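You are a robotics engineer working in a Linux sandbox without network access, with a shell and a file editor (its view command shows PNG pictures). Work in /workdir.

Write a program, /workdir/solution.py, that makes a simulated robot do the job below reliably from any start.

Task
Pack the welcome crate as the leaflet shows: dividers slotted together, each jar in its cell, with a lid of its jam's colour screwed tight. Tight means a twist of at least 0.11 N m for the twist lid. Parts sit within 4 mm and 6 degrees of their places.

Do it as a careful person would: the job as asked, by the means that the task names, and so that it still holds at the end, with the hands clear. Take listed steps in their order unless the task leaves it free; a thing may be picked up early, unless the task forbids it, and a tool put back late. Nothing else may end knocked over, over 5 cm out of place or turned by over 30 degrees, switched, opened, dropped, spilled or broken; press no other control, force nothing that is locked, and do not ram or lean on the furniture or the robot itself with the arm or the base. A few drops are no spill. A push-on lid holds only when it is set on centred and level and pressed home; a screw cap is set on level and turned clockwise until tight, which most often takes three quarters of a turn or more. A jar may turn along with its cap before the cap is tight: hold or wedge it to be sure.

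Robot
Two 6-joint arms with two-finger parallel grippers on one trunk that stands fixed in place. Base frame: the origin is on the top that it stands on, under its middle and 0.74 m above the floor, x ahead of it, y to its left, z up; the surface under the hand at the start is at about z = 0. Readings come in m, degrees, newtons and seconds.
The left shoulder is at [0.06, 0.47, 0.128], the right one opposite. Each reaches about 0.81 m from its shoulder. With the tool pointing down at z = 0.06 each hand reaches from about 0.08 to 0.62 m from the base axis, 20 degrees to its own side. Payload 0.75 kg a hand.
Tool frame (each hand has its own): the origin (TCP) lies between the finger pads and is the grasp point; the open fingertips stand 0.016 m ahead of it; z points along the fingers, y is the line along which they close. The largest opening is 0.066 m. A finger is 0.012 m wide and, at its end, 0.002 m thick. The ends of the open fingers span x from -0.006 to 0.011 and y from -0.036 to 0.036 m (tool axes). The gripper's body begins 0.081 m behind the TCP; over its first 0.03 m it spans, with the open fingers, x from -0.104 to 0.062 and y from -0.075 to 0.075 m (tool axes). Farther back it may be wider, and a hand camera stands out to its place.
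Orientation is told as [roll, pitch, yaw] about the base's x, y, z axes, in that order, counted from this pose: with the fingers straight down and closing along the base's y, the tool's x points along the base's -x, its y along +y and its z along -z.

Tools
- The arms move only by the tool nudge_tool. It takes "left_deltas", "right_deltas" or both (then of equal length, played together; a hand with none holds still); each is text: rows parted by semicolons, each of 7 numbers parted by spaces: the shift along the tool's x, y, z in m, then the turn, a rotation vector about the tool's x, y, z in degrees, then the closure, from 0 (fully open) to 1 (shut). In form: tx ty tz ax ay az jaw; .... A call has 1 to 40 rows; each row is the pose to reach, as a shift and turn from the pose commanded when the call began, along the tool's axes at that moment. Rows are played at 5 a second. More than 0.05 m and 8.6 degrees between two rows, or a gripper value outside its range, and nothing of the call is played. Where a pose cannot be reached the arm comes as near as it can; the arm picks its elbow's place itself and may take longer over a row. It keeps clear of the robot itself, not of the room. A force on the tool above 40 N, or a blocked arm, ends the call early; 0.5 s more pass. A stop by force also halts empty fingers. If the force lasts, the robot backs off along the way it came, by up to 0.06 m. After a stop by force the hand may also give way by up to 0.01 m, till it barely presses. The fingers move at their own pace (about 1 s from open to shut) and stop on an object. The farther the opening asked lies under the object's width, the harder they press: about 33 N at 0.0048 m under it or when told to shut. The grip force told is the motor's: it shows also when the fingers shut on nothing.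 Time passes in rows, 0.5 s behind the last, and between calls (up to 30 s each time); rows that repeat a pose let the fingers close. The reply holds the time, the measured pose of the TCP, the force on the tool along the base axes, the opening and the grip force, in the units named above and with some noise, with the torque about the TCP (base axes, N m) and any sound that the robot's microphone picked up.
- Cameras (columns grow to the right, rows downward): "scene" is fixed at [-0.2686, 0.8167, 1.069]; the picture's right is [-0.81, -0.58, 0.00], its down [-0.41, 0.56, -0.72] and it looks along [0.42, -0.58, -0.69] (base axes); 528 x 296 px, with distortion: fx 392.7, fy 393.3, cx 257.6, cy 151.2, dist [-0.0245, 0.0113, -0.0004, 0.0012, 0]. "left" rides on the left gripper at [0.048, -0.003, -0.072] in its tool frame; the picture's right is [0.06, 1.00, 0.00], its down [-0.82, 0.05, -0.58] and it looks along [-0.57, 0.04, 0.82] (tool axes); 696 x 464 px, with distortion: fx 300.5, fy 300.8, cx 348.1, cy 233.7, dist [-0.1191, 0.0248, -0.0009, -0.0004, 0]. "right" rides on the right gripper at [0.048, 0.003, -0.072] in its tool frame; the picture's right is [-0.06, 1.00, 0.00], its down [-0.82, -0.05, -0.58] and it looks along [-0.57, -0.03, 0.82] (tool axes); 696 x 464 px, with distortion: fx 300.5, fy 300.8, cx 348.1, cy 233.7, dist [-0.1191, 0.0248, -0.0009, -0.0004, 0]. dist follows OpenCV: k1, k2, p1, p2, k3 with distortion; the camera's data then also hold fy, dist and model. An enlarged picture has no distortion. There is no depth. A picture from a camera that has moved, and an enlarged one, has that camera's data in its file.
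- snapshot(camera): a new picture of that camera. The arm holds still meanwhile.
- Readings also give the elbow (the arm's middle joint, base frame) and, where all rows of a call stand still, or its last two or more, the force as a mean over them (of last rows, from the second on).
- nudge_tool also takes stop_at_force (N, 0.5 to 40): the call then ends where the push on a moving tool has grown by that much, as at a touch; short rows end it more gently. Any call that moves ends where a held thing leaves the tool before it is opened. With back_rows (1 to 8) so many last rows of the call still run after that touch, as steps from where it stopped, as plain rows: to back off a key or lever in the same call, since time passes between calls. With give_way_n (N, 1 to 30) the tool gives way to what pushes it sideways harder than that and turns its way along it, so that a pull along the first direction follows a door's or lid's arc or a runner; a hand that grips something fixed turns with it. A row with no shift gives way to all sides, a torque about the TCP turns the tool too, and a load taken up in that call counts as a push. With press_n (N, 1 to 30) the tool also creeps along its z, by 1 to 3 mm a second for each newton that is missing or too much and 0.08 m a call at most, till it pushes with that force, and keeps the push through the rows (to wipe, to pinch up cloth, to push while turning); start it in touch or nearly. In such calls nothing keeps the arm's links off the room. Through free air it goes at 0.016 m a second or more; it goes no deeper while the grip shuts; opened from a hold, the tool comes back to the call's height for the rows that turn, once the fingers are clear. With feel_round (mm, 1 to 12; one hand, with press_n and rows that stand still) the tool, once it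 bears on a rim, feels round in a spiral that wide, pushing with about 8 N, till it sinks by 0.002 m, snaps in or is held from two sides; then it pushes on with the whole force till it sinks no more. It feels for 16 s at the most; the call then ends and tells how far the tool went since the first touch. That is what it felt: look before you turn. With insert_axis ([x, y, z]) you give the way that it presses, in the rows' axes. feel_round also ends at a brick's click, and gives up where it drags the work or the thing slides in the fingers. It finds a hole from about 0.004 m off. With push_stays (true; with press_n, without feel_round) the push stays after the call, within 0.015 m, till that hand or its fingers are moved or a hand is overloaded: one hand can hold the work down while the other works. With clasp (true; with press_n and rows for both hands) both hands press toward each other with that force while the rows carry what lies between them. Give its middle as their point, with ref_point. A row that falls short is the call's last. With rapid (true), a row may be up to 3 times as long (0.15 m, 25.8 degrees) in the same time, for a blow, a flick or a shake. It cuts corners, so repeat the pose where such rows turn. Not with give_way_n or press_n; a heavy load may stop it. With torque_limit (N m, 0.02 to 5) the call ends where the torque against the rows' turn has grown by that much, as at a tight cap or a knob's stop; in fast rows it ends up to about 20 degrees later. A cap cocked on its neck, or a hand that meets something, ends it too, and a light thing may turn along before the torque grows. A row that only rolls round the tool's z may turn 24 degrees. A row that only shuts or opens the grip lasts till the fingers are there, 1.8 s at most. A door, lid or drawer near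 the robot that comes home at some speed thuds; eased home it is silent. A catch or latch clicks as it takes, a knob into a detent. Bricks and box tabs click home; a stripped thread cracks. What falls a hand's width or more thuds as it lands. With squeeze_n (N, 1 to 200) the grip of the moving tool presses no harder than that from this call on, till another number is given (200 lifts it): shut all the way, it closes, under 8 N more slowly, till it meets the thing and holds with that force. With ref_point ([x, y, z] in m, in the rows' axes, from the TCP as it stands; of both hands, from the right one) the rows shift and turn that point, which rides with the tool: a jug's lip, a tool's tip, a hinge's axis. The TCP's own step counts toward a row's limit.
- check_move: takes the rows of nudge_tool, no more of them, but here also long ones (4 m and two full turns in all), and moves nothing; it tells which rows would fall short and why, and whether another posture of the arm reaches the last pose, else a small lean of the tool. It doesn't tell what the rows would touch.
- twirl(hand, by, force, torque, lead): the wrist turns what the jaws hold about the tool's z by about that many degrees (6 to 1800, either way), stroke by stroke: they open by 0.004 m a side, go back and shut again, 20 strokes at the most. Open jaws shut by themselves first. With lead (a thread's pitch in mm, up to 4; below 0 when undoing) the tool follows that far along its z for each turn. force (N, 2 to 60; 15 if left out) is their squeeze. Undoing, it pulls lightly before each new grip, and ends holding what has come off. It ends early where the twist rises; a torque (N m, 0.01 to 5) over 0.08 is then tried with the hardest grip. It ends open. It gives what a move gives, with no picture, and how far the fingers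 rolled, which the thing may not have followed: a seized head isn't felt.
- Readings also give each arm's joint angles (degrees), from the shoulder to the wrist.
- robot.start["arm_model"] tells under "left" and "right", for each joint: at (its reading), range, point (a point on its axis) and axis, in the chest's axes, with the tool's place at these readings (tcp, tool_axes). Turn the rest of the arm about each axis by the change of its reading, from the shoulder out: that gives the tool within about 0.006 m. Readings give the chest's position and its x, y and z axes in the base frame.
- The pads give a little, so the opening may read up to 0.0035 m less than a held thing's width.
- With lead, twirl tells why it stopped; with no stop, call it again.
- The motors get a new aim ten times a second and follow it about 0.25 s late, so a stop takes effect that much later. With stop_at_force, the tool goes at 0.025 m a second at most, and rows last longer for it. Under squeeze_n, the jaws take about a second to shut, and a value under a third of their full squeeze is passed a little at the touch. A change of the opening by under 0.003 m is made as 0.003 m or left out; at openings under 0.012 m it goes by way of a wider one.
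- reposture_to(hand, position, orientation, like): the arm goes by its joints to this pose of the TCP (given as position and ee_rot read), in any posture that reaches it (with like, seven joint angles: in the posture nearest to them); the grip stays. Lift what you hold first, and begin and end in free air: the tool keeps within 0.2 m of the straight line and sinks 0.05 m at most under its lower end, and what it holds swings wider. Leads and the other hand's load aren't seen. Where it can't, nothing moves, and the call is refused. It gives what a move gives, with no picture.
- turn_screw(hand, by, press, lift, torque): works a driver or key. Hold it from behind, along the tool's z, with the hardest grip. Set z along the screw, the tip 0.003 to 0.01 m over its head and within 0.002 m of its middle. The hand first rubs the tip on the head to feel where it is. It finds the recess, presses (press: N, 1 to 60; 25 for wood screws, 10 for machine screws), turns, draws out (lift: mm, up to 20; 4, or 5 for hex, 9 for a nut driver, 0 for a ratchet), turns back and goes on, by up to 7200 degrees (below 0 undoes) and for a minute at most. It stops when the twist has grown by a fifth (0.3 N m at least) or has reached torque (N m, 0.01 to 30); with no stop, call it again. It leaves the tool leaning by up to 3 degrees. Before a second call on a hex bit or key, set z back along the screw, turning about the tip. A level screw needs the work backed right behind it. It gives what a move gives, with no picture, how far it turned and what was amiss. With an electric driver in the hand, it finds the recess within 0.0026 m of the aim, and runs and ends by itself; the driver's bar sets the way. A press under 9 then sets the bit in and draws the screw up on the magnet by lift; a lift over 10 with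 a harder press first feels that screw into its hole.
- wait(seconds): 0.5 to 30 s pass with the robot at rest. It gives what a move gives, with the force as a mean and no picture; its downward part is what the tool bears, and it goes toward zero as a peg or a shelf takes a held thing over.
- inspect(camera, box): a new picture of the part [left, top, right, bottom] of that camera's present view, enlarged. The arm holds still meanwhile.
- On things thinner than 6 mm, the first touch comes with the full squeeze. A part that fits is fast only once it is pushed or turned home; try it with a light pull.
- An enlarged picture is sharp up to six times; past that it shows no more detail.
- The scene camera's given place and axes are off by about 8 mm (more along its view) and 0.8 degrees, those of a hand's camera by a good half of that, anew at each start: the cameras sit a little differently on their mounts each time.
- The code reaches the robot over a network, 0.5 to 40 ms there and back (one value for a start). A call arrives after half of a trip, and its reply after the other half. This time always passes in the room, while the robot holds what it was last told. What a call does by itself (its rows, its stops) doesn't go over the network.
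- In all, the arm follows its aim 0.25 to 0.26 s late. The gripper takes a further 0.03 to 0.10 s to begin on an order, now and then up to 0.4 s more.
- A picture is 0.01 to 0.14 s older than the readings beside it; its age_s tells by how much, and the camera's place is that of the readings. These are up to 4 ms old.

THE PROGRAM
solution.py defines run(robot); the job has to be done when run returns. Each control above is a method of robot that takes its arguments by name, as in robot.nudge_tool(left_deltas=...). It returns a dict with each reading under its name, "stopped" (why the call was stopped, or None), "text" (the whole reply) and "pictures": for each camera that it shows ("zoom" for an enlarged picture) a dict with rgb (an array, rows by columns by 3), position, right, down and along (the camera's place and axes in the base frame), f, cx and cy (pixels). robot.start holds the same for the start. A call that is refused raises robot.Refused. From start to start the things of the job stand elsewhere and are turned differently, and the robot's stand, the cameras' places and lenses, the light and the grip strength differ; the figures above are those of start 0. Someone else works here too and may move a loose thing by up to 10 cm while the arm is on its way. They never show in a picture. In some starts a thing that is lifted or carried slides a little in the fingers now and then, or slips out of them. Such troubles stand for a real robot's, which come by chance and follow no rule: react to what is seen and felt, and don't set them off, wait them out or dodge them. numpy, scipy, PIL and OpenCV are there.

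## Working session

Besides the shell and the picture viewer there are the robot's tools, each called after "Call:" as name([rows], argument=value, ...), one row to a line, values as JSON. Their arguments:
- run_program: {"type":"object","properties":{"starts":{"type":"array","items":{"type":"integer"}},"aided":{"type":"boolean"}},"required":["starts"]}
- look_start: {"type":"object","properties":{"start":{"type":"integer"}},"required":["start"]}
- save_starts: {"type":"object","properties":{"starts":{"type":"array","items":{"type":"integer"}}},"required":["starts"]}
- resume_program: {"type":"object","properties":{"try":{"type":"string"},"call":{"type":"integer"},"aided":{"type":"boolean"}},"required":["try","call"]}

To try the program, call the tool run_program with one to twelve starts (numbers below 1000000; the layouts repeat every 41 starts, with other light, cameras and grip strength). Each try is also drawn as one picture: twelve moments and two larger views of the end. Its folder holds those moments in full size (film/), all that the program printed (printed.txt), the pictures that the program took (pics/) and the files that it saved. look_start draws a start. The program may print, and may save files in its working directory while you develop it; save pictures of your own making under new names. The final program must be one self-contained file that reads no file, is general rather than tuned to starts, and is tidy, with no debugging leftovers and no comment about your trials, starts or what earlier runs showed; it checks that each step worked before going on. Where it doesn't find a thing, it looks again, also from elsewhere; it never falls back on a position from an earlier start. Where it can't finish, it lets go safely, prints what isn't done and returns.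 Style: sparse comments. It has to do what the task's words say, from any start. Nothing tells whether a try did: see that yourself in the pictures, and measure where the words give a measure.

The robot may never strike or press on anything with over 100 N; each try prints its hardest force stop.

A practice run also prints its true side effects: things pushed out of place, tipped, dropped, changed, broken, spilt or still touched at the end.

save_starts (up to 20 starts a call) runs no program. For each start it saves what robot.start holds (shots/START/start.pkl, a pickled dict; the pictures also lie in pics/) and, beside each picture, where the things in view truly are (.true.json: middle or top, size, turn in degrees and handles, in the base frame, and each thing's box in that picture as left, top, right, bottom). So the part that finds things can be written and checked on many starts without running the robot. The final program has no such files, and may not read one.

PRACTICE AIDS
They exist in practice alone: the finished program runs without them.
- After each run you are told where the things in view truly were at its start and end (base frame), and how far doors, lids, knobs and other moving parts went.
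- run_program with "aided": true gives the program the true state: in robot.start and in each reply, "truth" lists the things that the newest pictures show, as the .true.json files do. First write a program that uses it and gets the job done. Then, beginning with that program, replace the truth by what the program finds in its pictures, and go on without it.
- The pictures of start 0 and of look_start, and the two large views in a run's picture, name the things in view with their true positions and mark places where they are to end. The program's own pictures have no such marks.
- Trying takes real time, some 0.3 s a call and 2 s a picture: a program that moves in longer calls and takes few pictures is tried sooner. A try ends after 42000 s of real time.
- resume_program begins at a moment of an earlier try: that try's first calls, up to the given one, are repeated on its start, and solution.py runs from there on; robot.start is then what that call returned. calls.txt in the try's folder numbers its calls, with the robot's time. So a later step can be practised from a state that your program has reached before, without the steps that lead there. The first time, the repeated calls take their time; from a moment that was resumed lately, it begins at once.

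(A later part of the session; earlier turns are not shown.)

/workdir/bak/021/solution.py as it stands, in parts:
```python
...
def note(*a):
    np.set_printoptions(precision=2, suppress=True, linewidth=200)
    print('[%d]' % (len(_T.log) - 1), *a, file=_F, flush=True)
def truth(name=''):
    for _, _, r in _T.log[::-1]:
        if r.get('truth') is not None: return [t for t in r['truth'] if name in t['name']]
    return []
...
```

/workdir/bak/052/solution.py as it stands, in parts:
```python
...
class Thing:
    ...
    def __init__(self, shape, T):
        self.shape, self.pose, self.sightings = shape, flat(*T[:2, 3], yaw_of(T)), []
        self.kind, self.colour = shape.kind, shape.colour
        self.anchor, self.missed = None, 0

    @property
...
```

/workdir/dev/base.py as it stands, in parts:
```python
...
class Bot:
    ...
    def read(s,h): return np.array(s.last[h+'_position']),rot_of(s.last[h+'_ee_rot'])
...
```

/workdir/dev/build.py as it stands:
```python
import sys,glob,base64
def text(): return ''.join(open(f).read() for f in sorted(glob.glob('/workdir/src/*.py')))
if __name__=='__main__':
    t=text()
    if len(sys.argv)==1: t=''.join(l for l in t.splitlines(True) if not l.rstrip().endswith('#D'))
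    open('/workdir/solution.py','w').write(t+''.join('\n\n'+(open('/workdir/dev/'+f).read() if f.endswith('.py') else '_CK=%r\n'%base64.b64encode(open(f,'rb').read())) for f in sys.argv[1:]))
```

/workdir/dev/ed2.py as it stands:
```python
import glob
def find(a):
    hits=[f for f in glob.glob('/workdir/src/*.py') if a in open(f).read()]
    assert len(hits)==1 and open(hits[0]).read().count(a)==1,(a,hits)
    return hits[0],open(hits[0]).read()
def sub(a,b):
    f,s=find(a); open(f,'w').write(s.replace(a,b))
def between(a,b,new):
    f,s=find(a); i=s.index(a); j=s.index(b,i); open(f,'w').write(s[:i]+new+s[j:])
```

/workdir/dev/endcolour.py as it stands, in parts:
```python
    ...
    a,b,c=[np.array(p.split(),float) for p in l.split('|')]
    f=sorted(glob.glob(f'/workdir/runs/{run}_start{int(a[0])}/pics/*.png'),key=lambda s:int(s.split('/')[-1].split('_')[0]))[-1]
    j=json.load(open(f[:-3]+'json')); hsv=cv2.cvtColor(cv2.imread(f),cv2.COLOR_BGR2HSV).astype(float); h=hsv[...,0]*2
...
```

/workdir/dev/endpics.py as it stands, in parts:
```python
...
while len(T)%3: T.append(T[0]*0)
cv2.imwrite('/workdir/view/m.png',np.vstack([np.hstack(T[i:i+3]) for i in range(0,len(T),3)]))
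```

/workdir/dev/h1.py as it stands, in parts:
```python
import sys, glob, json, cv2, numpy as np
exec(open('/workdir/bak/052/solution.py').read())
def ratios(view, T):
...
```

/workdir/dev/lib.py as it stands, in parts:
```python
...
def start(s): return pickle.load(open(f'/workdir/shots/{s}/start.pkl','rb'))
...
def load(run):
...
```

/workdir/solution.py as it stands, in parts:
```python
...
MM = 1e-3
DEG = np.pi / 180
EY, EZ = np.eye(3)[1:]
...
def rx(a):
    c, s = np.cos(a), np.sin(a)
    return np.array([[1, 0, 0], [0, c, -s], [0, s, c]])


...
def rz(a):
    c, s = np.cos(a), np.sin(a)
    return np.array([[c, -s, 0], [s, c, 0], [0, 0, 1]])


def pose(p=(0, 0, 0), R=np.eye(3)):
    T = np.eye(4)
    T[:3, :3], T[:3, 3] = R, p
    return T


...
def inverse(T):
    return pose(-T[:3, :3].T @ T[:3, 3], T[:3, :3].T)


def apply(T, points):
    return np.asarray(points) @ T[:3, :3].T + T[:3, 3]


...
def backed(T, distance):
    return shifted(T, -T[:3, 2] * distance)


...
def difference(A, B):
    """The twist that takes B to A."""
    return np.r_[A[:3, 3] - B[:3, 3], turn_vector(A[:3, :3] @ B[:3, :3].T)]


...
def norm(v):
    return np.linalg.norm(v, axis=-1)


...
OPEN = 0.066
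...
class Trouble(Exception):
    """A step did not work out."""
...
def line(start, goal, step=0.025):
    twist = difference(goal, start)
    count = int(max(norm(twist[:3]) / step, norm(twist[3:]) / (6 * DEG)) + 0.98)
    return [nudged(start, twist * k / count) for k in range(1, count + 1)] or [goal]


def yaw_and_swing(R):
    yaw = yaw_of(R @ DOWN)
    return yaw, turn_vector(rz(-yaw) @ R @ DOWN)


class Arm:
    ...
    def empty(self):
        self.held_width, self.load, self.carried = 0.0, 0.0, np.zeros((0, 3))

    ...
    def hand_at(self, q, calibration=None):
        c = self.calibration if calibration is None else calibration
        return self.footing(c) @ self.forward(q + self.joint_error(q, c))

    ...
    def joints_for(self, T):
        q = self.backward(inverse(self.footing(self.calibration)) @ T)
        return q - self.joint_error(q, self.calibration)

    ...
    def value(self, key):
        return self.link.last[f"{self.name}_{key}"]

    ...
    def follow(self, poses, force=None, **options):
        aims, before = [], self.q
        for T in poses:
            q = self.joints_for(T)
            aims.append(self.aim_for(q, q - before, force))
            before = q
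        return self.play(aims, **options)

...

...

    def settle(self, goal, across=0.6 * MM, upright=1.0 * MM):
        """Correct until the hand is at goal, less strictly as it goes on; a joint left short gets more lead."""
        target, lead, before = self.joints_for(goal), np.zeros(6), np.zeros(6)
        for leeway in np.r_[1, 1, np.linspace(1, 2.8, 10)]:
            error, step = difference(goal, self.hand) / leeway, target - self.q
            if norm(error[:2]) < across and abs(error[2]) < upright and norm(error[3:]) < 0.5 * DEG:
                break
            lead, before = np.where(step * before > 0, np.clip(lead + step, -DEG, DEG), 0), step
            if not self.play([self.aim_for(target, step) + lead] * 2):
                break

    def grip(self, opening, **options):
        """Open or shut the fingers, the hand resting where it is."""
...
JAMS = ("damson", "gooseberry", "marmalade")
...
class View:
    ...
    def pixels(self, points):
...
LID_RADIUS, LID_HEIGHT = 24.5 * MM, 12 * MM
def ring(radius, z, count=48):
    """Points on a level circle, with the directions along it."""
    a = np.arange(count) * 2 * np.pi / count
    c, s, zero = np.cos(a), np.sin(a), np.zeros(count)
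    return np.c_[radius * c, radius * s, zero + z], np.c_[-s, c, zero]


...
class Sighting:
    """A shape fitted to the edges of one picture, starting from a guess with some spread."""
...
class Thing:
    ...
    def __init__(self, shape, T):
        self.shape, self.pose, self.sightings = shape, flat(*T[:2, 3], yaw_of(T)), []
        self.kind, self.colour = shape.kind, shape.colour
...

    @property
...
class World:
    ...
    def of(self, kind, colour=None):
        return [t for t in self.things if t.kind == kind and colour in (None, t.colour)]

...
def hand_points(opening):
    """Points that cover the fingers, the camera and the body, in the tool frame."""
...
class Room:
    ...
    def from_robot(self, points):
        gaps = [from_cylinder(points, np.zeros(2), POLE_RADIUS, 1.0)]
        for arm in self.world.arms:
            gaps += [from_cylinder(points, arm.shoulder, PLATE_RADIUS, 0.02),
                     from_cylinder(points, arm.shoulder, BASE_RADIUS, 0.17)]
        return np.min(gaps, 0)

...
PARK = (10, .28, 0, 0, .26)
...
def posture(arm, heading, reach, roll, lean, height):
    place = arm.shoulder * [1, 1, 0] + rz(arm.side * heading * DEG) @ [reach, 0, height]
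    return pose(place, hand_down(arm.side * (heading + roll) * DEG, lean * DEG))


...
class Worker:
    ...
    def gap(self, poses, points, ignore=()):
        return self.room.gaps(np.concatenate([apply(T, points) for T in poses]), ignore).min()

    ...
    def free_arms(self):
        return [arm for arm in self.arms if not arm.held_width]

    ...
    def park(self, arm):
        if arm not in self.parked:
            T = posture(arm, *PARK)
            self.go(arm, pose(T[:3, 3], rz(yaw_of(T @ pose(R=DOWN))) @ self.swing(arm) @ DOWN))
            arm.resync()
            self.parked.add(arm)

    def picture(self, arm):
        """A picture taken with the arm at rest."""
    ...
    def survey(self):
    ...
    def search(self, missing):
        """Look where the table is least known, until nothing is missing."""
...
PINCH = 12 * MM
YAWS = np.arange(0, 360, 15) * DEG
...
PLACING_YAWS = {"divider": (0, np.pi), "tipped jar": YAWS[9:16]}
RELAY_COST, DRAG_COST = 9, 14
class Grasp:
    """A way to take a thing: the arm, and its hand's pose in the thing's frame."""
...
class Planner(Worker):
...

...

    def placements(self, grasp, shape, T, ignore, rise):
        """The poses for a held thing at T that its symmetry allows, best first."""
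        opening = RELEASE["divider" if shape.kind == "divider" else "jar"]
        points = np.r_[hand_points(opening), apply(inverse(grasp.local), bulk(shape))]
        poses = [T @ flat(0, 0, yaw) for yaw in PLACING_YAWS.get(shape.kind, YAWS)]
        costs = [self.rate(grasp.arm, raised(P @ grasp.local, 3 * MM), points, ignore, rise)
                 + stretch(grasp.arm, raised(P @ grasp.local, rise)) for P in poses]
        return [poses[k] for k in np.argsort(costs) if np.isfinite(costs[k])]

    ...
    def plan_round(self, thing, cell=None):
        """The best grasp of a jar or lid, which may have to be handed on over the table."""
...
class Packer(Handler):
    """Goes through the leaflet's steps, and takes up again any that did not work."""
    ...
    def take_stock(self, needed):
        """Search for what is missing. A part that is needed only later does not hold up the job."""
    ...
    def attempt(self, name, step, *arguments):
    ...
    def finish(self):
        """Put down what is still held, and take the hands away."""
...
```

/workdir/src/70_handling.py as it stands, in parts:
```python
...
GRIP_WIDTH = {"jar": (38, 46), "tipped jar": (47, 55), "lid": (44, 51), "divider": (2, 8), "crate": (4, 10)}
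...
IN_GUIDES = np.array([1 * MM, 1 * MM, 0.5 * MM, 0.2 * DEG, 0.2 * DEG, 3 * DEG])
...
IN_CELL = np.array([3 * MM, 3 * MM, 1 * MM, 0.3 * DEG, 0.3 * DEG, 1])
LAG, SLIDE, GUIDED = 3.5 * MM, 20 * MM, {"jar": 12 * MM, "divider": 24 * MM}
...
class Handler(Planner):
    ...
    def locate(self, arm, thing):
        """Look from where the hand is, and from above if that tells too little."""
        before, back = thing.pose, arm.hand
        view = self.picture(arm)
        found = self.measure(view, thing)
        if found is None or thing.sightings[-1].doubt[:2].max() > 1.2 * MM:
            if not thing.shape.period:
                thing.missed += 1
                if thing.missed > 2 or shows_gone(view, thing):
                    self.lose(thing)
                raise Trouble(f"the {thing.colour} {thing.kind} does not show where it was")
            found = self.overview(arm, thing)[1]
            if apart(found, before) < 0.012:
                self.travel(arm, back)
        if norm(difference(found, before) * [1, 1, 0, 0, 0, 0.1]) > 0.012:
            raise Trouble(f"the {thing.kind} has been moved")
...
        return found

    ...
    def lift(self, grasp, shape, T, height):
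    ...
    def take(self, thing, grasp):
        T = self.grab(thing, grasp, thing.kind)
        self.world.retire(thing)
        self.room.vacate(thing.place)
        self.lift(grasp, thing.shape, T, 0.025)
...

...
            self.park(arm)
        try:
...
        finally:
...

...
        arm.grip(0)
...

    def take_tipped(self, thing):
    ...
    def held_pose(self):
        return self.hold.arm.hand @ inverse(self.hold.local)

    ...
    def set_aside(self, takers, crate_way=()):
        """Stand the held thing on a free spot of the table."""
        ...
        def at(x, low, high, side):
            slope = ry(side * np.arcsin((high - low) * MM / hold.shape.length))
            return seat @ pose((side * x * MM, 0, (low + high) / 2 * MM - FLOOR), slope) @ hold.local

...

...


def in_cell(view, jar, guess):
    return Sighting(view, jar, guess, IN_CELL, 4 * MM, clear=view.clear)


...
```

```bash
cd /workdir && if grep -q "def turn_over" src/70_handling.py; then echo already; else python - <<'E'
import sys; sys.path.insert(0,'dev')
from ed2 import *
sub('''    def settle(self, goal''','''    def sweep(self, goal):
        """Poses from here to goal on which all joints turn evenly."""
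        q, target = self.q, self.joints_for(goal)
        return [self.hand_at(p) for p in np.linspace(q, target, int(abs(target - q).sum() / (8 * DEG)) + 2)[1:]]

    def settle(self, goal''')
sub('''        self.anchor, self.missed = None, 0
''','''        self.anchor, self.missed, self.upturned = None, 0, False
''')
sub('''YAWS = np.arange(0, 360, 15) * DEG
''','''YAWS = np.arange(0, 360, 15) * DEG
TURNED_OVER = pose(EZ * LID_HEIGHT, rx(np.pi))
''')
sub('''    def placements(self, grasp''','''    def plan_handover(self):
        """Where to hold a lid out on edge, and the other hand's grasp of it from the opposite side."""
        giver, arm, options = self.hold, self.free_arms()[0], []
        across = np.pi / 2 - yaw_and_swing(giver.planned[:3, :3])[0]
        takers = [Grasp(arm, EZ * 0.0085, across + yaw, 0, OPEN, 0.5 * MM) for yaw in (0, np.pi)]
        for x, z, slope, roll, taker in product((.25, .32, .39), (.25, .3, .35), (70, 90, 110), YAWS[::2], takers):
            T = pose((x, 0, z), rx(giver.arm.side * slope * DEG) @ rz(roll))
            offer, take = T @ giver.local, T @ TURNED_OVER @ taker.local
            margin = min(giver.arm.margin(offer), giver.arm.margin(backed(offer, 0.04)),
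                         arm.margin(take), arm.margin(backed(take, 0.08)))
            if margin > 2 * DEG and self.gap([offer, take], hand_points(OPEN)) > 0.05:
                options.append((min(margin, 20 * DEG) - z, offer, taker))
        if not options:
            raise Trouble("the hands cannot meet")
        return max(options, key=lambda option: option[0])[1:]

    def placements(self, grasp''')
sub('''            raise Trouble(f"the {thing.kind} has been moved")
''','''            raise Trouble(f"the {thing.kind} has been moved")
        thing.upturned = thing.kind == "lid" and shows_hollow(view, found)
''')
sub('''        self.lift(grasp, thing.shape, T, 0.025)

''','''        self.lift(grasp, thing.shape, T, 0.025)
        if thing.upturned:
            self.turn_over()

    def turn_over(self):
        """Pass the held lid to the other hand, for it to be put down the other way up."""
        self.hold.relay = True
        offer, taker = self.plan_handover()
        arms = [self.hold.arm, taker.arm]
        for arm in arms:
            self.park(arm)
        try:
            if arms[0].follow(arms[0].sweep(offer)):
                self.take_over(taker)
        finally:
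            self.parked.clear()
            for arm in sorted(arms, key=lambda arm: arm.held_width):
                arm.follow(line(arm.hand, backed(arm.hand, 0.04), 0.01))
                arm.follow(arm.sweep(posture(arm, *PARK)))

    def take_over(self, grasp):
        giver, arm, shape = self.hold.arm, grasp.arm, self.hold.shape
        arm.jaw, T = 0.0, self.held_pose() @ TURNED_OVER
        far, near = backed(T @ grasp.local, 0.08), backed(T @ grasp.local, 0.025)
        arm.follow(arm.sweep(far) + line(far, near, 0.015))
        sighting = Sighting(self.picture(arm), shape, T, HELD_OUT, 8 * MM)
        note("held out %.2f %.2f" % (sighting.agrees, sighting.seen), difference(sighting.pose, T) * [1e3, 1e3, 1e3, 57, 57, 57], T[:3, 3], giver.q / DEG, arm.q / DEG)  #D
        T = sighting.pose if sighting.agrees > 0.55 else T
        for depth in (0.012, 0):
            arm.settle(backed(T @ grasp.local, depth), MM)
        arm.grip(0)
        note("taken over", difference(T @ grasp.local, arm.hand)[:3] * 1e3, "width %.1f" % (arm.width * 1e3), arm.value("force"))  #D
        if not GRIP_WIDTH["lid"][0] < arm.width / MM < GRIP_WIDTH["lid"][1]:
            arm.grip(OPEN)
            raise Trouble("the other hand missed the lid")
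        giver.empty()
        giver.grip(OPEN)
        grasp.relay = True
        self.lift(grasp, shape, T, 0)

''')
sub('''IN_CELL = np.array(''','''HELD_OUT = np.array([4 * MM, 4 * MM, 4 * MM, 1 * DEG, 1 * DEG, 1 * DEG])
IN_CELL = np.array(''')
sub('''def in_cell(view, jar, guess):''','''def shows_hollow(view, T):
    """Whether the lid at T lies open side up: it then has a light rim round a shaded ring."""
    rim, inside = (view.at(view.smooth, view.pixels(apply(T, ring(radius, LID_HEIGHT)[0]))).sum(-1)
                   for radius in (23 * MM, 19.5 * MM))
    note("hollow", np.percentile(rim / (inside + 1), [25, 50]))  #D
    return np.mean(rim > 1.12 * inside) > 0.7


def in_cell(view, jar, guess):''')
E
fi
cat > dev/r5.py <<'E'
def run(robot):
    p = Packer(robot); p.survey()
    def flip(jam, n):
        p.take_stock('')
        thing = p.world.of('lid', jam)[-1]
        p.take(thing, p.plan_round(thing))
        note('=====', jam, 'seen upturned', thing.upturned, 'expected', bool(n))
        if not thing.upturned: p.turn_over()
        p.set_aside(p.arms)
        t = min(truth('lid'), key=lambda t: norm(t['centre'] - p.world.things[-1].place)); note('down', t['tilt'])
        print(jam[0], n, int(thing.upturned), end='; ')
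    for jam in JAMS:
        for n in range(2):
            if p.hold: p.attempt('aside', p.set_aside, p.arms)
            p.attempt('flip', flip, jam, n)
    p.finish()
E
python dev/build.py && cat > dev/h2.py <<'E'
import pickle, time
exec(open('/workdir/solution.py').read())
class R: start = pickle.load(open('/workdir/shots/0/start.pkl', 'rb'))
p = Packer(R); p.gap = lambda poses, points, ignore=(): min(p.room.from_robot(apply(T, points)).min() for T in poses)
def path(arm, a, b):
    q, t = arm.joints_for(a), arm.joints_for(b); return [arm.hand_at(x) for x in np.linspace(q, t, 25)]
H = hand_points(OPEN)
for arm in p.arms:
    for lean in (-50, -20, 0, 20, 50):
        for a in p.arms: a.empty()
        arm.held_width = .048; p.hold = g = Grasp(arm, EZ * .0095, 1.0, lean, .062, .5 * MM); t0 = time.time()
        try: offer, taker = p.plan_handover()
        except Trouble as e: print(arm.name, lean, e); continue
        take = offer @ inverse(g.local) @ TURNED_OVER @ taker.local; b = taker.arm
        A = path(arm, posture(arm, *PARK), offer); B = path(b, posture(b, *PARK), backed(take, .08)); C = path(arm, backed(offer, .04), posture(arm, *PARK))
        d = lambda S, T: norm(apply(S, H)[:, None] - apply(T, H)).min() * 1e3
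        print(arm.name, lean, offer[:3, 3].round(2), (arm.joints_for(offer) / DEG).round().astype(int), (b.joints_for(take) / DEG).round().astype(int), 'y.y %.2f' % (offer[:3, 1] @ take[:3, 1]),
              'gaps %.0f %.0f %.0f' % (d(offer, take), min(d(offer, T) for T in B), min(d(take, T) for T in C)), 'low %.2f far %.2f' % (min(apply(T, H)[:, 2].min() for T in A + B), max(apply(T, H)[:, 0].max() for T in A + B)), '%.1fs' % (time.time() - t0))
E
python dev/h2.py; cp bak/052/solution.py solution.py
```

```text
left -50 [0.25 0.02 0.25] [-57  -3 108 -57  32  72] [ 55  -1 112  86  33 -11] y.y 0.00 gaps 29 88 35 low 0.21 far 0.45 0.6s
left -20 [0.39 0.02 0.3 ] [ -35   20   89 -101   67   87] [  40   14   82   69   51 -144] y.y -0.00 gaps 35 88 47 low 0.22 far 0.49 0.6s
left 0 [0.39 0.02 0.35] [-37  12  90 -99  54 -43] [ 38  13  88  98  52 -46] y.y -0.00 gaps 36 86 52 low 0.22 far 0.50 0.6s
left 20 [0.39 0.02 0.3 ] [ -35   20   89 -101   67  -93] [40 14 82 69 51 36] y.y -0.00 gaps 34 84 44 low 0.18 far 0.50 0.6s
left 50 [0.25 0.02 0.25] [ -47    8   98  -70   62 -113] [ 55  -1 112  86  33  19] y.y -0.00 gaps 29 84 32 low 0.19 far 0.46 0.6s
right -50 [ 0.26 -0.02  0.25] [ 46  10  96  72  66 -65] [-55  -1 112 -86  33 -25] y.y -0.00 gaps 29 88 35 low 0.21 far 0.46 0.6s
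right -20 [ 0.39 -0.02  0.3 ] [ 34  21  88 101  69 -82] [-40  14  82 -69  51 -41] y.y -0.00 gaps 35 88 47 low 0.22 far 0.50 0.6s
right 0 [ 0.39 -0.02  0.35] [ 37  12  90  98  54 -71] [-38  13  88 -98  52 -19] y.y -0.00 gaps 36 86 52 low 0.22 far 0.50 0.6s
right 20 [ 0.39 -0.02  0.3 ] [ 34  21  88 101  69  98] [-40  14  82 -69  51 139] y.y -0.00 gaps 34 84 44 low 0.18 far 0.50 0.6s
right 50 [ 0.26 -0.02  0.25] [ 43  24  88  84  88 126] [-55  -1 112 -85  32 125] y.y -0.00 gaps 29 84 32 low 0.17 far 0.47 0.6s
```

```bash
cd /workdir && python dev/build.py && sed -e 's/^    q, t = arm.joints_for(a).*/    P = [arm.within_reach(T) for T in arm.arc(a, b)]; M.append(round(min(map(arm.margin, P)) \/ DEG)); return P/' -e 's/^H = hand_points(OPEN)/H = hand_points(OPEN); M = []/' -e "s/offer\[:3, 3\].round(2), (arm.*y.y %.2f' % (offer\[:3, 1\] @ take\[:3, 1\]),/M[-3:],/" dev/h2.py > dev/h3.py && python dev/h3.py; cp bak/052/solution.py solution.py
```

```text
left -50 [20, 26, 25] gaps 29 88 35 low 0.22 far 0.46 0.6s
left -20 [19, 22, 23] gaps 35 88 55 low 0.22 far 0.49 0.7s
left 0 [6, 23, 6] gaps 36 86 62 low 0.24 far 0.57 0.6s
left 20 [-15, 18, -14] gaps 34 84 50 low 0.18 far 0.62 0.6s
left 50 [1, 22, 0] gaps 29 84 35 low 0.19 far 0.54 0.6s
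right -50 [28, 21, 26] gaps 29 88 37 low 0.21 far 0.48 0.6s
right -20 [19, 17, 23] gaps 35 88 53 low 0.22 far 0.54 0.6s
right 0 [22, 14, 25] gaps 36 86 58 low 0.25 far 0.54 0.6s
right 20 [-18, 26, -16] gaps 34 84 49 low 0.18 far 0.62 0.7s
right 50 [-19, 23, -19] gaps 29 84 37 low 0.17 far 0.57 0.6s
```

```bash
cd /workdir && python - <<'E'
import sys; sys.path.insert(0,'dev')
from ed2 import *
sub('''    def sweep(self, goal):
        """Poses from here to goal on which all joints turn evenly."""
        q, target = self.q, self.joints_for(goal)
        return [self.hand_at(p) for p in np.linspace(q, target, int(abs(target - q).sum() / (8 * DEG)) + 2)[1:]]
''','''    def sweep(self, start, goal):
        """Poses from start to goal on which all joints turn evenly."""
        a, b = self.joints_for(start), self.joints_for(goal)
        return [self.hand_at(q) for q in np.linspace(a, b, int(abs(b - a).sum() / (10 * DEG)) + 2)[1:]]
''')
sub("arms[0].sweep(offer)","arms[0].sweep(arms[0].hand, offer)")
sub("arm.sweep(far)","arm.sweep(arm.hand, far)")
sub('''                arm.follow(line(arm.hand, backed(arm.hand, 0.04), 0.01))
                arm.follow(arm.sweep(posture(arm, *PARK)))
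''','''                clear = backed(arm.hand, 0.04)
                arm.follow(line(arm.hand, clear, 0.01) + arm.sweep(clear, posture(arm, *PARK)))
''')
E
python dev/build.py r5.py trace.py && python -m py_compile solution.py
```

```text
(no output)
```

Call:
run_program(starts=[46,193,559,554], aided=true)

```text
start 46: the program ran to its end; ended at 607 s after 379 calls; force stops 0; side effects: none; picture: runs/056_start46/film.png
truly, at the start (base frame, m): welcome crate middle [0.383, 0.032, 0.023], turned 169.0 degrees; long divider middle [0.49, -0.339, 0.027], turned -97.0 degrees; short divider middle [0.45, -0.334, 0.027], turned -97.0 degrees; short divider middle [0.411, -0.329, 0.027], turned -97.0 degrees; small damson jam jar middle [0.442, 0.168, 0.033], turned 149.0 degrees; small damson jam jar middle [0.287, 0.418, 0.033], turned 43.0 degrees; small gooseberry jam jar middle [0.214, 0.075, 0.033], turned 65.0 degrees; small gooseberry jam jar middle [0.229, 0.175, 0.033], turned 40.0 degrees; small marmalade jar middle [0.323, 0.291, 0.033], turned 60.0 degrees; small marmalade jar middle [0.058, 0.244, 0.033], turned -30.0 degrees; twist lid middle [0.237, -0.437, 0.006], turned -140.0 degrees; twist lid middle [0.263, -0.107, 0.006], turned -47.0 degrees; twist lid middle [0.112, -0.064, 0.006], turned -36.0 degrees; twist lid middle [0.461, -0.19, 0.006], turned -81.0 degrees; twist lid middle [0.28, -0.206, 0.006], turned 74.0 degrees; twist lid middle [0.317, -0.316, 0.006], turned -23.0 degrees
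truly, at the end (base frame, m): welcome crate middle [0.383, 0.032, 0.023], turned 169.0 degrees; long divider middle [0.49, -0.339, 0.027], turned -97.0 degrees; short divider middle [0.45, -0.334, 0.027], turned -97.0 degrees; short divider middle [0.411, -0.329, 0.027], turned -97.0 degrees; small damson jam jar middle [0.442, 0.168, 0.033], turned 149.0 degrees; small damson jam jar middle [0.287, 0.418, 0.033], turned 43.0 degrees; small gooseberry jam jar middle [0.214, 0.075, 0.033], turned 65.0 degrees; small gooseberry jam jar middle [0.229, 0.175, 0.033], turned 40.0 degrees; small marmalade jar middle [0.323, 0.291, 0.033], turned 60.0 degrees; small marmalade jar middle [0.058, 0.244, 0.033], turned -30.0 degrees; twist lid middle [0.376, -0.115, 0.006], turned -104.0 degrees; twist lid middle [0.263, -0.107, 0.006], turned -47.0 degrees; twist lid middle [0.112, -0.064, 0.006], turned -36.0 degrees; twist lid middle [0.467, -0.165, 0.006], turned -88.0 degrees; twist lid middle [0.28, -0.206, 0.006], turned 74.0 degrees; twist lid middle [0.177, -0.161, 0.006], turned 92.0 degrees
d 0 0; d 1 1; flip: min() iterable argument is empty
g 1 1; flip: it slipped out of the fingers
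m 1 0;

start 193: the program ran to its end; ended at 648 s after 386 calls; force stops 0; side effects: none; picture: runs/056_start193/film.png
truly, at the start (base frame, m): welcome crate middle [0.314, 0.141, 0.023], turned 171.0 degrees; long divider middle [0.451, -0.102, 0.027], turned -75.0 degrees; short divider middle [0.413, -0.113, 0.027], turned -75.0 degrees; short divider middle [0.374, -0.124, 0.027], turned -75.0 degrees; small damson jam jar middle [0.447, 0.509, 0.033], turned 134.0 degrees; small damson jam jar middle [0.405, 0.279, 0.033], turned 152.0 degrees; small gooseberry jam jar middle [0.286, 0.376, 0.033], turned 158.0 degrees; small gooseberry jam jar middle [0.429, 0.372, 0.033], turned -166.0 degrees; small marmalade jar middle [0.261, 0.585, 0.033], turned 35.0 degrees; twist lid middle [0.077, -0.186, 0.006], turned -91.0 degrees; twist lid middle [0.463, 0.082, 0.006], turned 94.0 degrees; twist lid middle [0.563, -0.13, 0.006], turned 150.0 degrees; twist lid middle [0.176, -0.101, 0.006], turned 141.0 degrees; twist lid middle [0.263, -0.076, 0.006], turned 7.0 degrees; twist lid middle [0.373, -0.317, 0.006], turned 56.0 degrees; divider stand middle [0.413, -0.113, 0.01], turned -75.0 degrees
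truly, at the end (base frame, m): welcome crate middle [0.314, 0.141, 0.023], turned 171.0 degrees; long divider middle [0.451, -0.102, 0.027], turned -75.0 degrees; short divider middle [0.413, -0.113, 0.027], turned -75.0 degrees; short divider middle [0.374, -0.124, 0.027], turned -75.0 degrees; small damson jam jar middle [0.447, 0.509, 0.033], turned 134.0 degrees; small damson jam jar middle [0.405, 0.279, 0.033], turned 152.0 degrees; small gooseberry jam jar middle [0.286, 0.376, 0.033], turned 158.0 degrees; small gooseberry jam jar middle [0.429, 0.372, 0.033], turned -166.0 degrees; small marmalade jar middle [0.261, 0.585, 0.033], turned 35.0 degrees; twist lid middle [0.206, 0.01, 0.006], turned -105.0 degrees; twist lid middle [0.463, 0.082, 0.006], turned 94.0 degrees; twist lid middle [0.327, -0.002, 0.006], turned -179.0 degrees; twist lid middle [0.176, -0.101, 0.006], turned 141.0 degrees; twist lid middle [0.263, -0.076, 0.006], turned 7.0 degrees; twist lid middle [0.295, -0.18, 0.006], turned -106.0 degrees; welcome crate leaflet middle [0.639, 0.204, 0.133], turned -84.0 degrees
flip: min() iterable argument is empty
d 1 1; g 0 0; g 1 1; m 0 0; m 1 1;

start 559: the program ran to its end; ended at 588 s after 367 calls; force stops 0; side effects: none; picture: runs/056_start559/film.png
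truly, at the start (base frame, m): welcome crate middle [0.311, 0.048, 0.023], turned -88.0 degrees; long divider middle [0.501, -0.257, 0.027], turned -84.0 degrees; short divider middle [0.461, -0.261, 0.027], turned -84.0 degrees; short divider middle [0.422, -0.266, 0.027], turned -84.0 degrees; small damson jam jar middle [0.176, 0.044, 0.033], turned -151.0 degrees; small damson jam jar middle [0.378, 0.255, 0.033], turned -43.0 degrees; small gooseberry jam jar middle [0.473, 0.267, 0.033], turned -111.0 degrees; small gooseberry jam jar middle [0.494, 0.161, 0.033], turned 127.0 degrees; small marmalade jar middle [0.303, 0.44, 0.033], turned 50.0 degrees; small marmalade jar middle [0.09, 0.34, 0.033], turned -91.0 degrees; twist lid middle [0.333, -0.348, 0.006], turned -89.0 degrees; twist lid middle [0.301, -0.13, 0.006], turned 74.0 degrees; twist lid middle [0.579, -0.222, 0.006], turned 32.0 degrees; twist lid middle [0.18, -0.359, 0.006], turned 165.0 degrees; twist lid middle [0.444, -0.026, 0.006], turned 114.0 degrees; twist lid middle [0.425, -0.128, 0.006], turned 162.0 degrees
truly, at the end (base frame, m): welcome crate middle [0.311, 0.048, 0.023], turned -88.0 degrees; long divider middle [0.501, -0.257, 0.027], turned -84.0 degrees; short divider middle [0.461, -0.261, 0.027], turned -84.0 degrees; short divider middle [0.422, -0.266, 0.027], turned -84.0 degrees; small damson jam jar middle [0.176, 0.044, 0.033], turned -151.0 degrees; small damson jam jar middle [0.378, 0.255, 0.033], turned -43.0 degrees; small gooseberry jam jar middle [0.494, 0.161, 0.033], turned 127.0 degrees; small marmalade jar middle [0.303, 0.44, 0.033], turned 50.0 degrees; twist lid middle [0.163, 0.151, 0.006], turned 122.0 degrees; twist lid middle [0.301, -0.13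, 0.006], turned 74.0 degrees; twist lid middle [0.166, -0.061, 0.006], turned 32.0 degrees; twist lid middle [0.18, -0.359, 0.006], turned 165.0 degrees; twist lid middle [0.444, -0.026, 0.006], turned 114.0 degrees; twist lid middle [0.405, -0.12, 0.006], turned 163.0 degrees; divider stand middle [0.461, -0.261, 0.01], turned -84.0 degrees
d 0 0; flip: the damson lid does not show where it was
flip: min() iterable argument is empty
g 1 1; m 0 0; m 1 1;

start 554: the program ran to its end; ended at 659 s after 407 calls; force stops 0; side effects: none; picture: runs/056_start554/film.png
truly, at the start (base frame, m): welcome crate middle [0.197, -0.046, 0.023], turned -12.0 degrees; long divider middle [0.525, -0.284, 0.027], turned -64.0 degrees; short divider middle [0.489, -0.302, 0.027], turned -64.0 degrees; short divider middle [0.453, -0.32, 0.027], turned -64.0 degrees; small damson jam jar middle [0.216, 0.138, 0.033], turned 139.0 degrees; small damson jam jar middle [0.319, 0.105, 0.033], turned 1.0 degrees; small gooseberry jam jar middle [0.083, 0.268, 0.033], turned -68.0 degrees; small gooseberry jam jar middle [0.266, 0.468, 0.033], turned 31.0 degrees; small marmalade jar middle [0.088, 0.139, 0.033], turned -68.0 degrees; small marmalade jar middle [0.277, 0.311, 0.033], turned 74.0 degrees; twist lid middle [0.187, -0.278, 0.006], turned 101.0 degrees; twist lid middle [0.315, -0.356, 0.006], turned 94.0 degrees; twist lid middle [0.404, -0.142, 0.006], turned 122.0 degrees; twist lid middle [0.266, -0.205, 0.006], turned -126.0 degrees; twist lid middle [0.188, -0.386, 0.006], turned -168.0 degrees; twist lid middle [0.048, -0.314, 0.006], turned 131.0 degrees
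truly, at the end (base frame, m): welcome crate middle [0.197, -0.046, 0.023], turned -12.0 degrees; long divider middle [0.525, -0.284, 0.027], turned -64.0 degrees; short divider middle [0.489, -0.302, 0.027], turned -64.0 degrees; short divider middle [0.453, -0.32, 0.027], turned -64.0 degrees; small damson jam jar middle [0.216, 0.138, 0.033], turned 139.0 degrees; small damson jam jar middle [0.319, 0.105, 0.033], turned 1.0 degrees; small gooseberry jam jar middle [0.083, 0.268, 0.033], turned -68.0 degrees; small gooseberry jam jar middle [0.266, 0.468, 0.033], turned 31.0 degrees; small marmalade jar middle [0.088, 0.139, 0.033], turned -68.0 degrees; small marmalade jar middle [0.277, 0.311, 0.033], turned 74.0 degrees; twist lid middle [0.151, -0.183, 0.006], turned -50.0 degrees; twist lid middle [0.315, -0.356, 0.006], turned 94.0 degrees; twist lid middle [0.36, -0.113, 0.006], turned -45.0 degrees; twist lid middle [0.266, -0.205, 0.006], turned -126.0 degrees; twist lid middle [0.188, -0.386, 0.006], turned -168.0 degrees; twist lid middle [0.196, -0.285, 0.006], turned -146.0 degrees
flip: min() iterable argument is empty
d 1 1; flip: min() iterable argument is empty
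g 1 1; m 0 0; m 1 1;
```

```bash
cd /workdir; for d in runs/056_*; do echo "# $d"; grep -h "hollow\|held out\|taken over\|=====\|TROUBLE" $d/notes.txt | grep -v "min()" | sed -E 's/ +/ /g; s/^\[[0-9]+\] //; s/(held out [^]]*\]).*/\1/; s/(width [0-9.]+).*/\1/' | tr '\n' ';' | sed 's/;=====/ =>/g; s/\(width [0-9.]*\);/\1\n/g'; echo; done | cut -c1-250
```

```text
# runs/056_start193
hollow [0.76 0.94];hollow [0.73 0.96] => damson seen upturned False expected False;held out 0.56 1.00 [ 0.8 2.29 2.05 -0.49 0. -0.37];taken over [-0.18 -0.15 0.7 ] width 47.2
hollow [2.02 2.98];hollow [2.02 3.22];held out 0.54 1.00 [-0.73 -0. 5.37 1.3 0. -0.24];taken over [0.69 0.71 1.06] width 47.0 => damson seen upturned True expected True;hollow [0.9 1.08];hollow [0.95 1.07] => gooseberry seen upturned False expected F
hollow [2.32 2.7 ];hollow [2.4 2.77];held out 0.44 1.00 [ 0.77 -5.63 0.21 -0.2 0. -0.28];taken over [-0.41 -0.01 0.4 ] width 46.6 => gooseberry seen upturned True expected True;hollow [0.9 1.02];hollow [0.94 1.05] => marmalade seen upturned False exp
hollow [1.76 2. ];hollow [1.77 2.01];held out 0.27 1.00 [ 1.23 1.42 0.56 -0.33 0. -0.17];taken over [-0.64 -0.05 -0.83] width 47.0 => marmalade seen upturned True expected True;
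# runs/056_start46
hollow [0.85 0.92];hollow [0.91 1.02] => damson seen upturned False expected False;held out 0.90 1.00 [-0.27 2.35 -1.54 -0.24 -0.01 -1.26];taken over [-0.56 0.08 0.18] width 47.0
hollow [2.06 2.85];hollow [1.93 2.81];held out 0.50 1.00 [ 2.82 2.15 2.52 -0.76 -0.01 0.63];taken over [-0.35 -0.42 -0.21] width 47.0 => damson seen upturned True expected True;hollow [0.86 1.03];hollow [0.92 1.06] => gooseberry seen upturned False e
hollow [2.14 3.02];hollow [2.05 2.75];held out 0.17 1.00 [ 1.71 3.68 4.92 -0.21 0. -0.02];taken over [ 0.07 0.16 -1.26] width 47.0 => gooseberry seen upturned True expected True;hollow [0.92 1.04];hollow [0.93 1.05] => marmalade seen upturned False e
TROUBLE flip it slipped out of the fingers ;hollow [0.85 0.94];hollow [0.93 0.99] => marmalade seen upturned False expected True;held out 0.85 1.00 [ 0.88 0.3 2.23 -0.46 -0. 0.19];taken over [0.27 0.43 0.42] width 46.7

# runs/056_start554
hollow [0.79 0.99];hollow [0.87 0.96] => damson seen upturned False expected False;held out 0.33 1.00 [ 1.78 -1.87 2.63 0.55 -0. -0.3 ];taken over [ 0.29 -0.53 0.81] width 47.7
hollow [2.22 2.57];hollow [2.34 2.69];held out 0.88 1.00 [-0.58 0.86 0.17 0.25 0. -0.64];taken over [0.38 0.44 1.37] width 47.2 => damson seen upturned True expected True;hollow [0.85 0.99];hollow [0.95 1.03] => gooseberry seen upturned False expecte
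hollow [2.4 3.31];hollow [2.61 3.82];held out 0.33 1.00 [-0.71 2.49 2.58 0.17 -0. 0.05];taken over [0.2 0.49 0.13] width 47.2 => gooseberry seen upturned True expected True;hollow [0.73 0.97];hollow [0.6 0.92] => marmalade seen upturned False expecte
hollow [1.96 2.1 ];hollow [1.97 2.13];held out 0.76 1.00 [-0.16 1.55 1.33 -0.13 -0.01 -0.19];taken over [ 0.53 -0.36 -0.58] width 47.0 => marmalade seen upturned True expected True;
# runs/056_start559
hollow [0.83 1. ];hollow [0.94 1.02] => damson seen upturned False expected False;held out 0.90 1.00 [ 2.44 2.74 0.97 -0.13 -0. -0.67];taken over [-0.77 -0.64 0.82] width 48.0
hollow [1.91 2.05];TROUBLE flip the damson lid does not show where it was ;hollow [0.77 0.87];hollow [0.8 1.02] => gooseberry seen upturned False expected False;held out 0.80 1.00 [ 3.04 2.59 1.31 -0.28 -0. -0.44];taken over [ 0.48 -0.82 1.24] width 
hollow [2.23 2.53];hollow [2.14 2.53];held out 0.27 1.00 [-2.12 1.38 0.32 -0.38 -0. 0.11];taken over [ 0.73 -0.64 0.22] width 48.0 => gooseberry seen upturned True expected True;hollow [0.86 1. ];hollow [0.89 1.05] => marmalade seen upturned False ex
hollow [1.58 1.68];hollow [1.57 1.84];held out 0.22 1.00 [-2.06 3.16 1.03 -0.31 0. -0.2 ];taken over [ 0.21 0.05 -0.31] width 47.3 => marmalade seen upturned True expected True;
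```

```bash
cd /workdir && grep -B4 "TROUBLE flip the damson" runs/056_start559/notes.txt | cut -c1-120; grep -B4 "TROUBLE flip it slipped" runs/056_start46/notes.txt | cut -c1-150; echo; grep -h -B1 "hollow \[[12]" runs/056_*/notes.txt | grep measure | awk '{printf "%s ", $4}'; echo; cat runs/056_*/notes.txt | grep -c "taken over"; grep -n "agreement" src/30_shapes.py; python - <<'E'
import pickle,re
n=int(re.search(r'\[(\d+)\] TROUBLE flip it slipped',open('/workdir/runs/056_start46/notes.txt').read()).group(1))
L=pickle.load(open('/workdir/runs/056_start46/log.pkl','rb'))
for name,k,r in L[n-2:n+1]: print(name,list(k)[:1],r.get('right_position'),r.get('right_ee_rot'),r.get('stopped'))
E
cat > dev/h4.py <<'E'
import sys, glob, json, cv2, numpy as np
exec(open('/workdir/bak/052/solution.py').read())
T = []
for d in sorted(glob.glob('/workdir/runs/056_start559')):
    for f in sorted(glob.glob(d + '/pics/*.png'))[15:]:
        if 85 < int(f.split('/')[-1][:3]) < 135: im = cv2.resize(cv2.imread(f)[20:320, 180:520], (204, 180)); cv2.putText(im, f.split('/')[-1][:5], (3, 15), 0, .5, (255, 255, 255), 1); T.append(im)
cv2.imwrite('/workdir/view/m.png', np.hstack(T[:7]))
E
python dev/h4.py
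```

```text
[128] down 180
[132] measure lid 0.88 1.00 [ 0.08 -0.6  -1.77] 5.777789210673039e-15 doubt [0.1  0.13 3.98]
[132] hollow [1.91 2.05]
[136] poor fit lid 0.6458333333333334 1.0
[136] TROUBLE flip the damson lid does not show where it was 
[293]   settled 1.0 [ 0.81 -0.41  0.4 ] elbow 87
[295] taken over [-0.41  0.62  0.3 ] width 46.7 [-0.5, 1.2, 0.0]
[300] in hand 0.86 0.77 [-0.23  0.64  0.41] [-0.93 -1.6  -0.02] w 46.7 TRUE [0.9 1.4 5.3] tilt 91
[305] CUT ['stopped in row 8 (left hand): the held thing left the tool; the commanded pose is now the measured one'] [357.74 335.86 224.31]
[305] TROUBLE flip it slipped out of the fingers 

0.81 0.65 0.85 0.81 0.86 0.90 0.90 0.81 0.96 0.72 0.94 0.77 0.96 0.75 0.94 0.85 0.88 0.88 0.75 0.86 0.79 
23
70:    score `least`; the share `agreement` of its outline has to lie on edges of the picture. It looks
73:    filling, agreement = None, 0.65
137:    inward, outward, least, filling, agreement = (1.5, 4), (2.5, 5), 0.6, "not table", 0.5
nudge_tool ['right_deltas'] [0.3312, -0.4251, 0.2595] [-1.3, 1.8, 14.5] None
reposture_to ['hand'] [0.3314, -0.4253, 0.2596] [-1.3, 1.7, 14.4] None
nudge_tool ['left_deltas'] [0.3316, -0.4253, 0.2596] [-1.3, 1.6, 14.4] stopped in row 8 (left hand): the held thing left the tool; the commanded pose is now the measured one
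```

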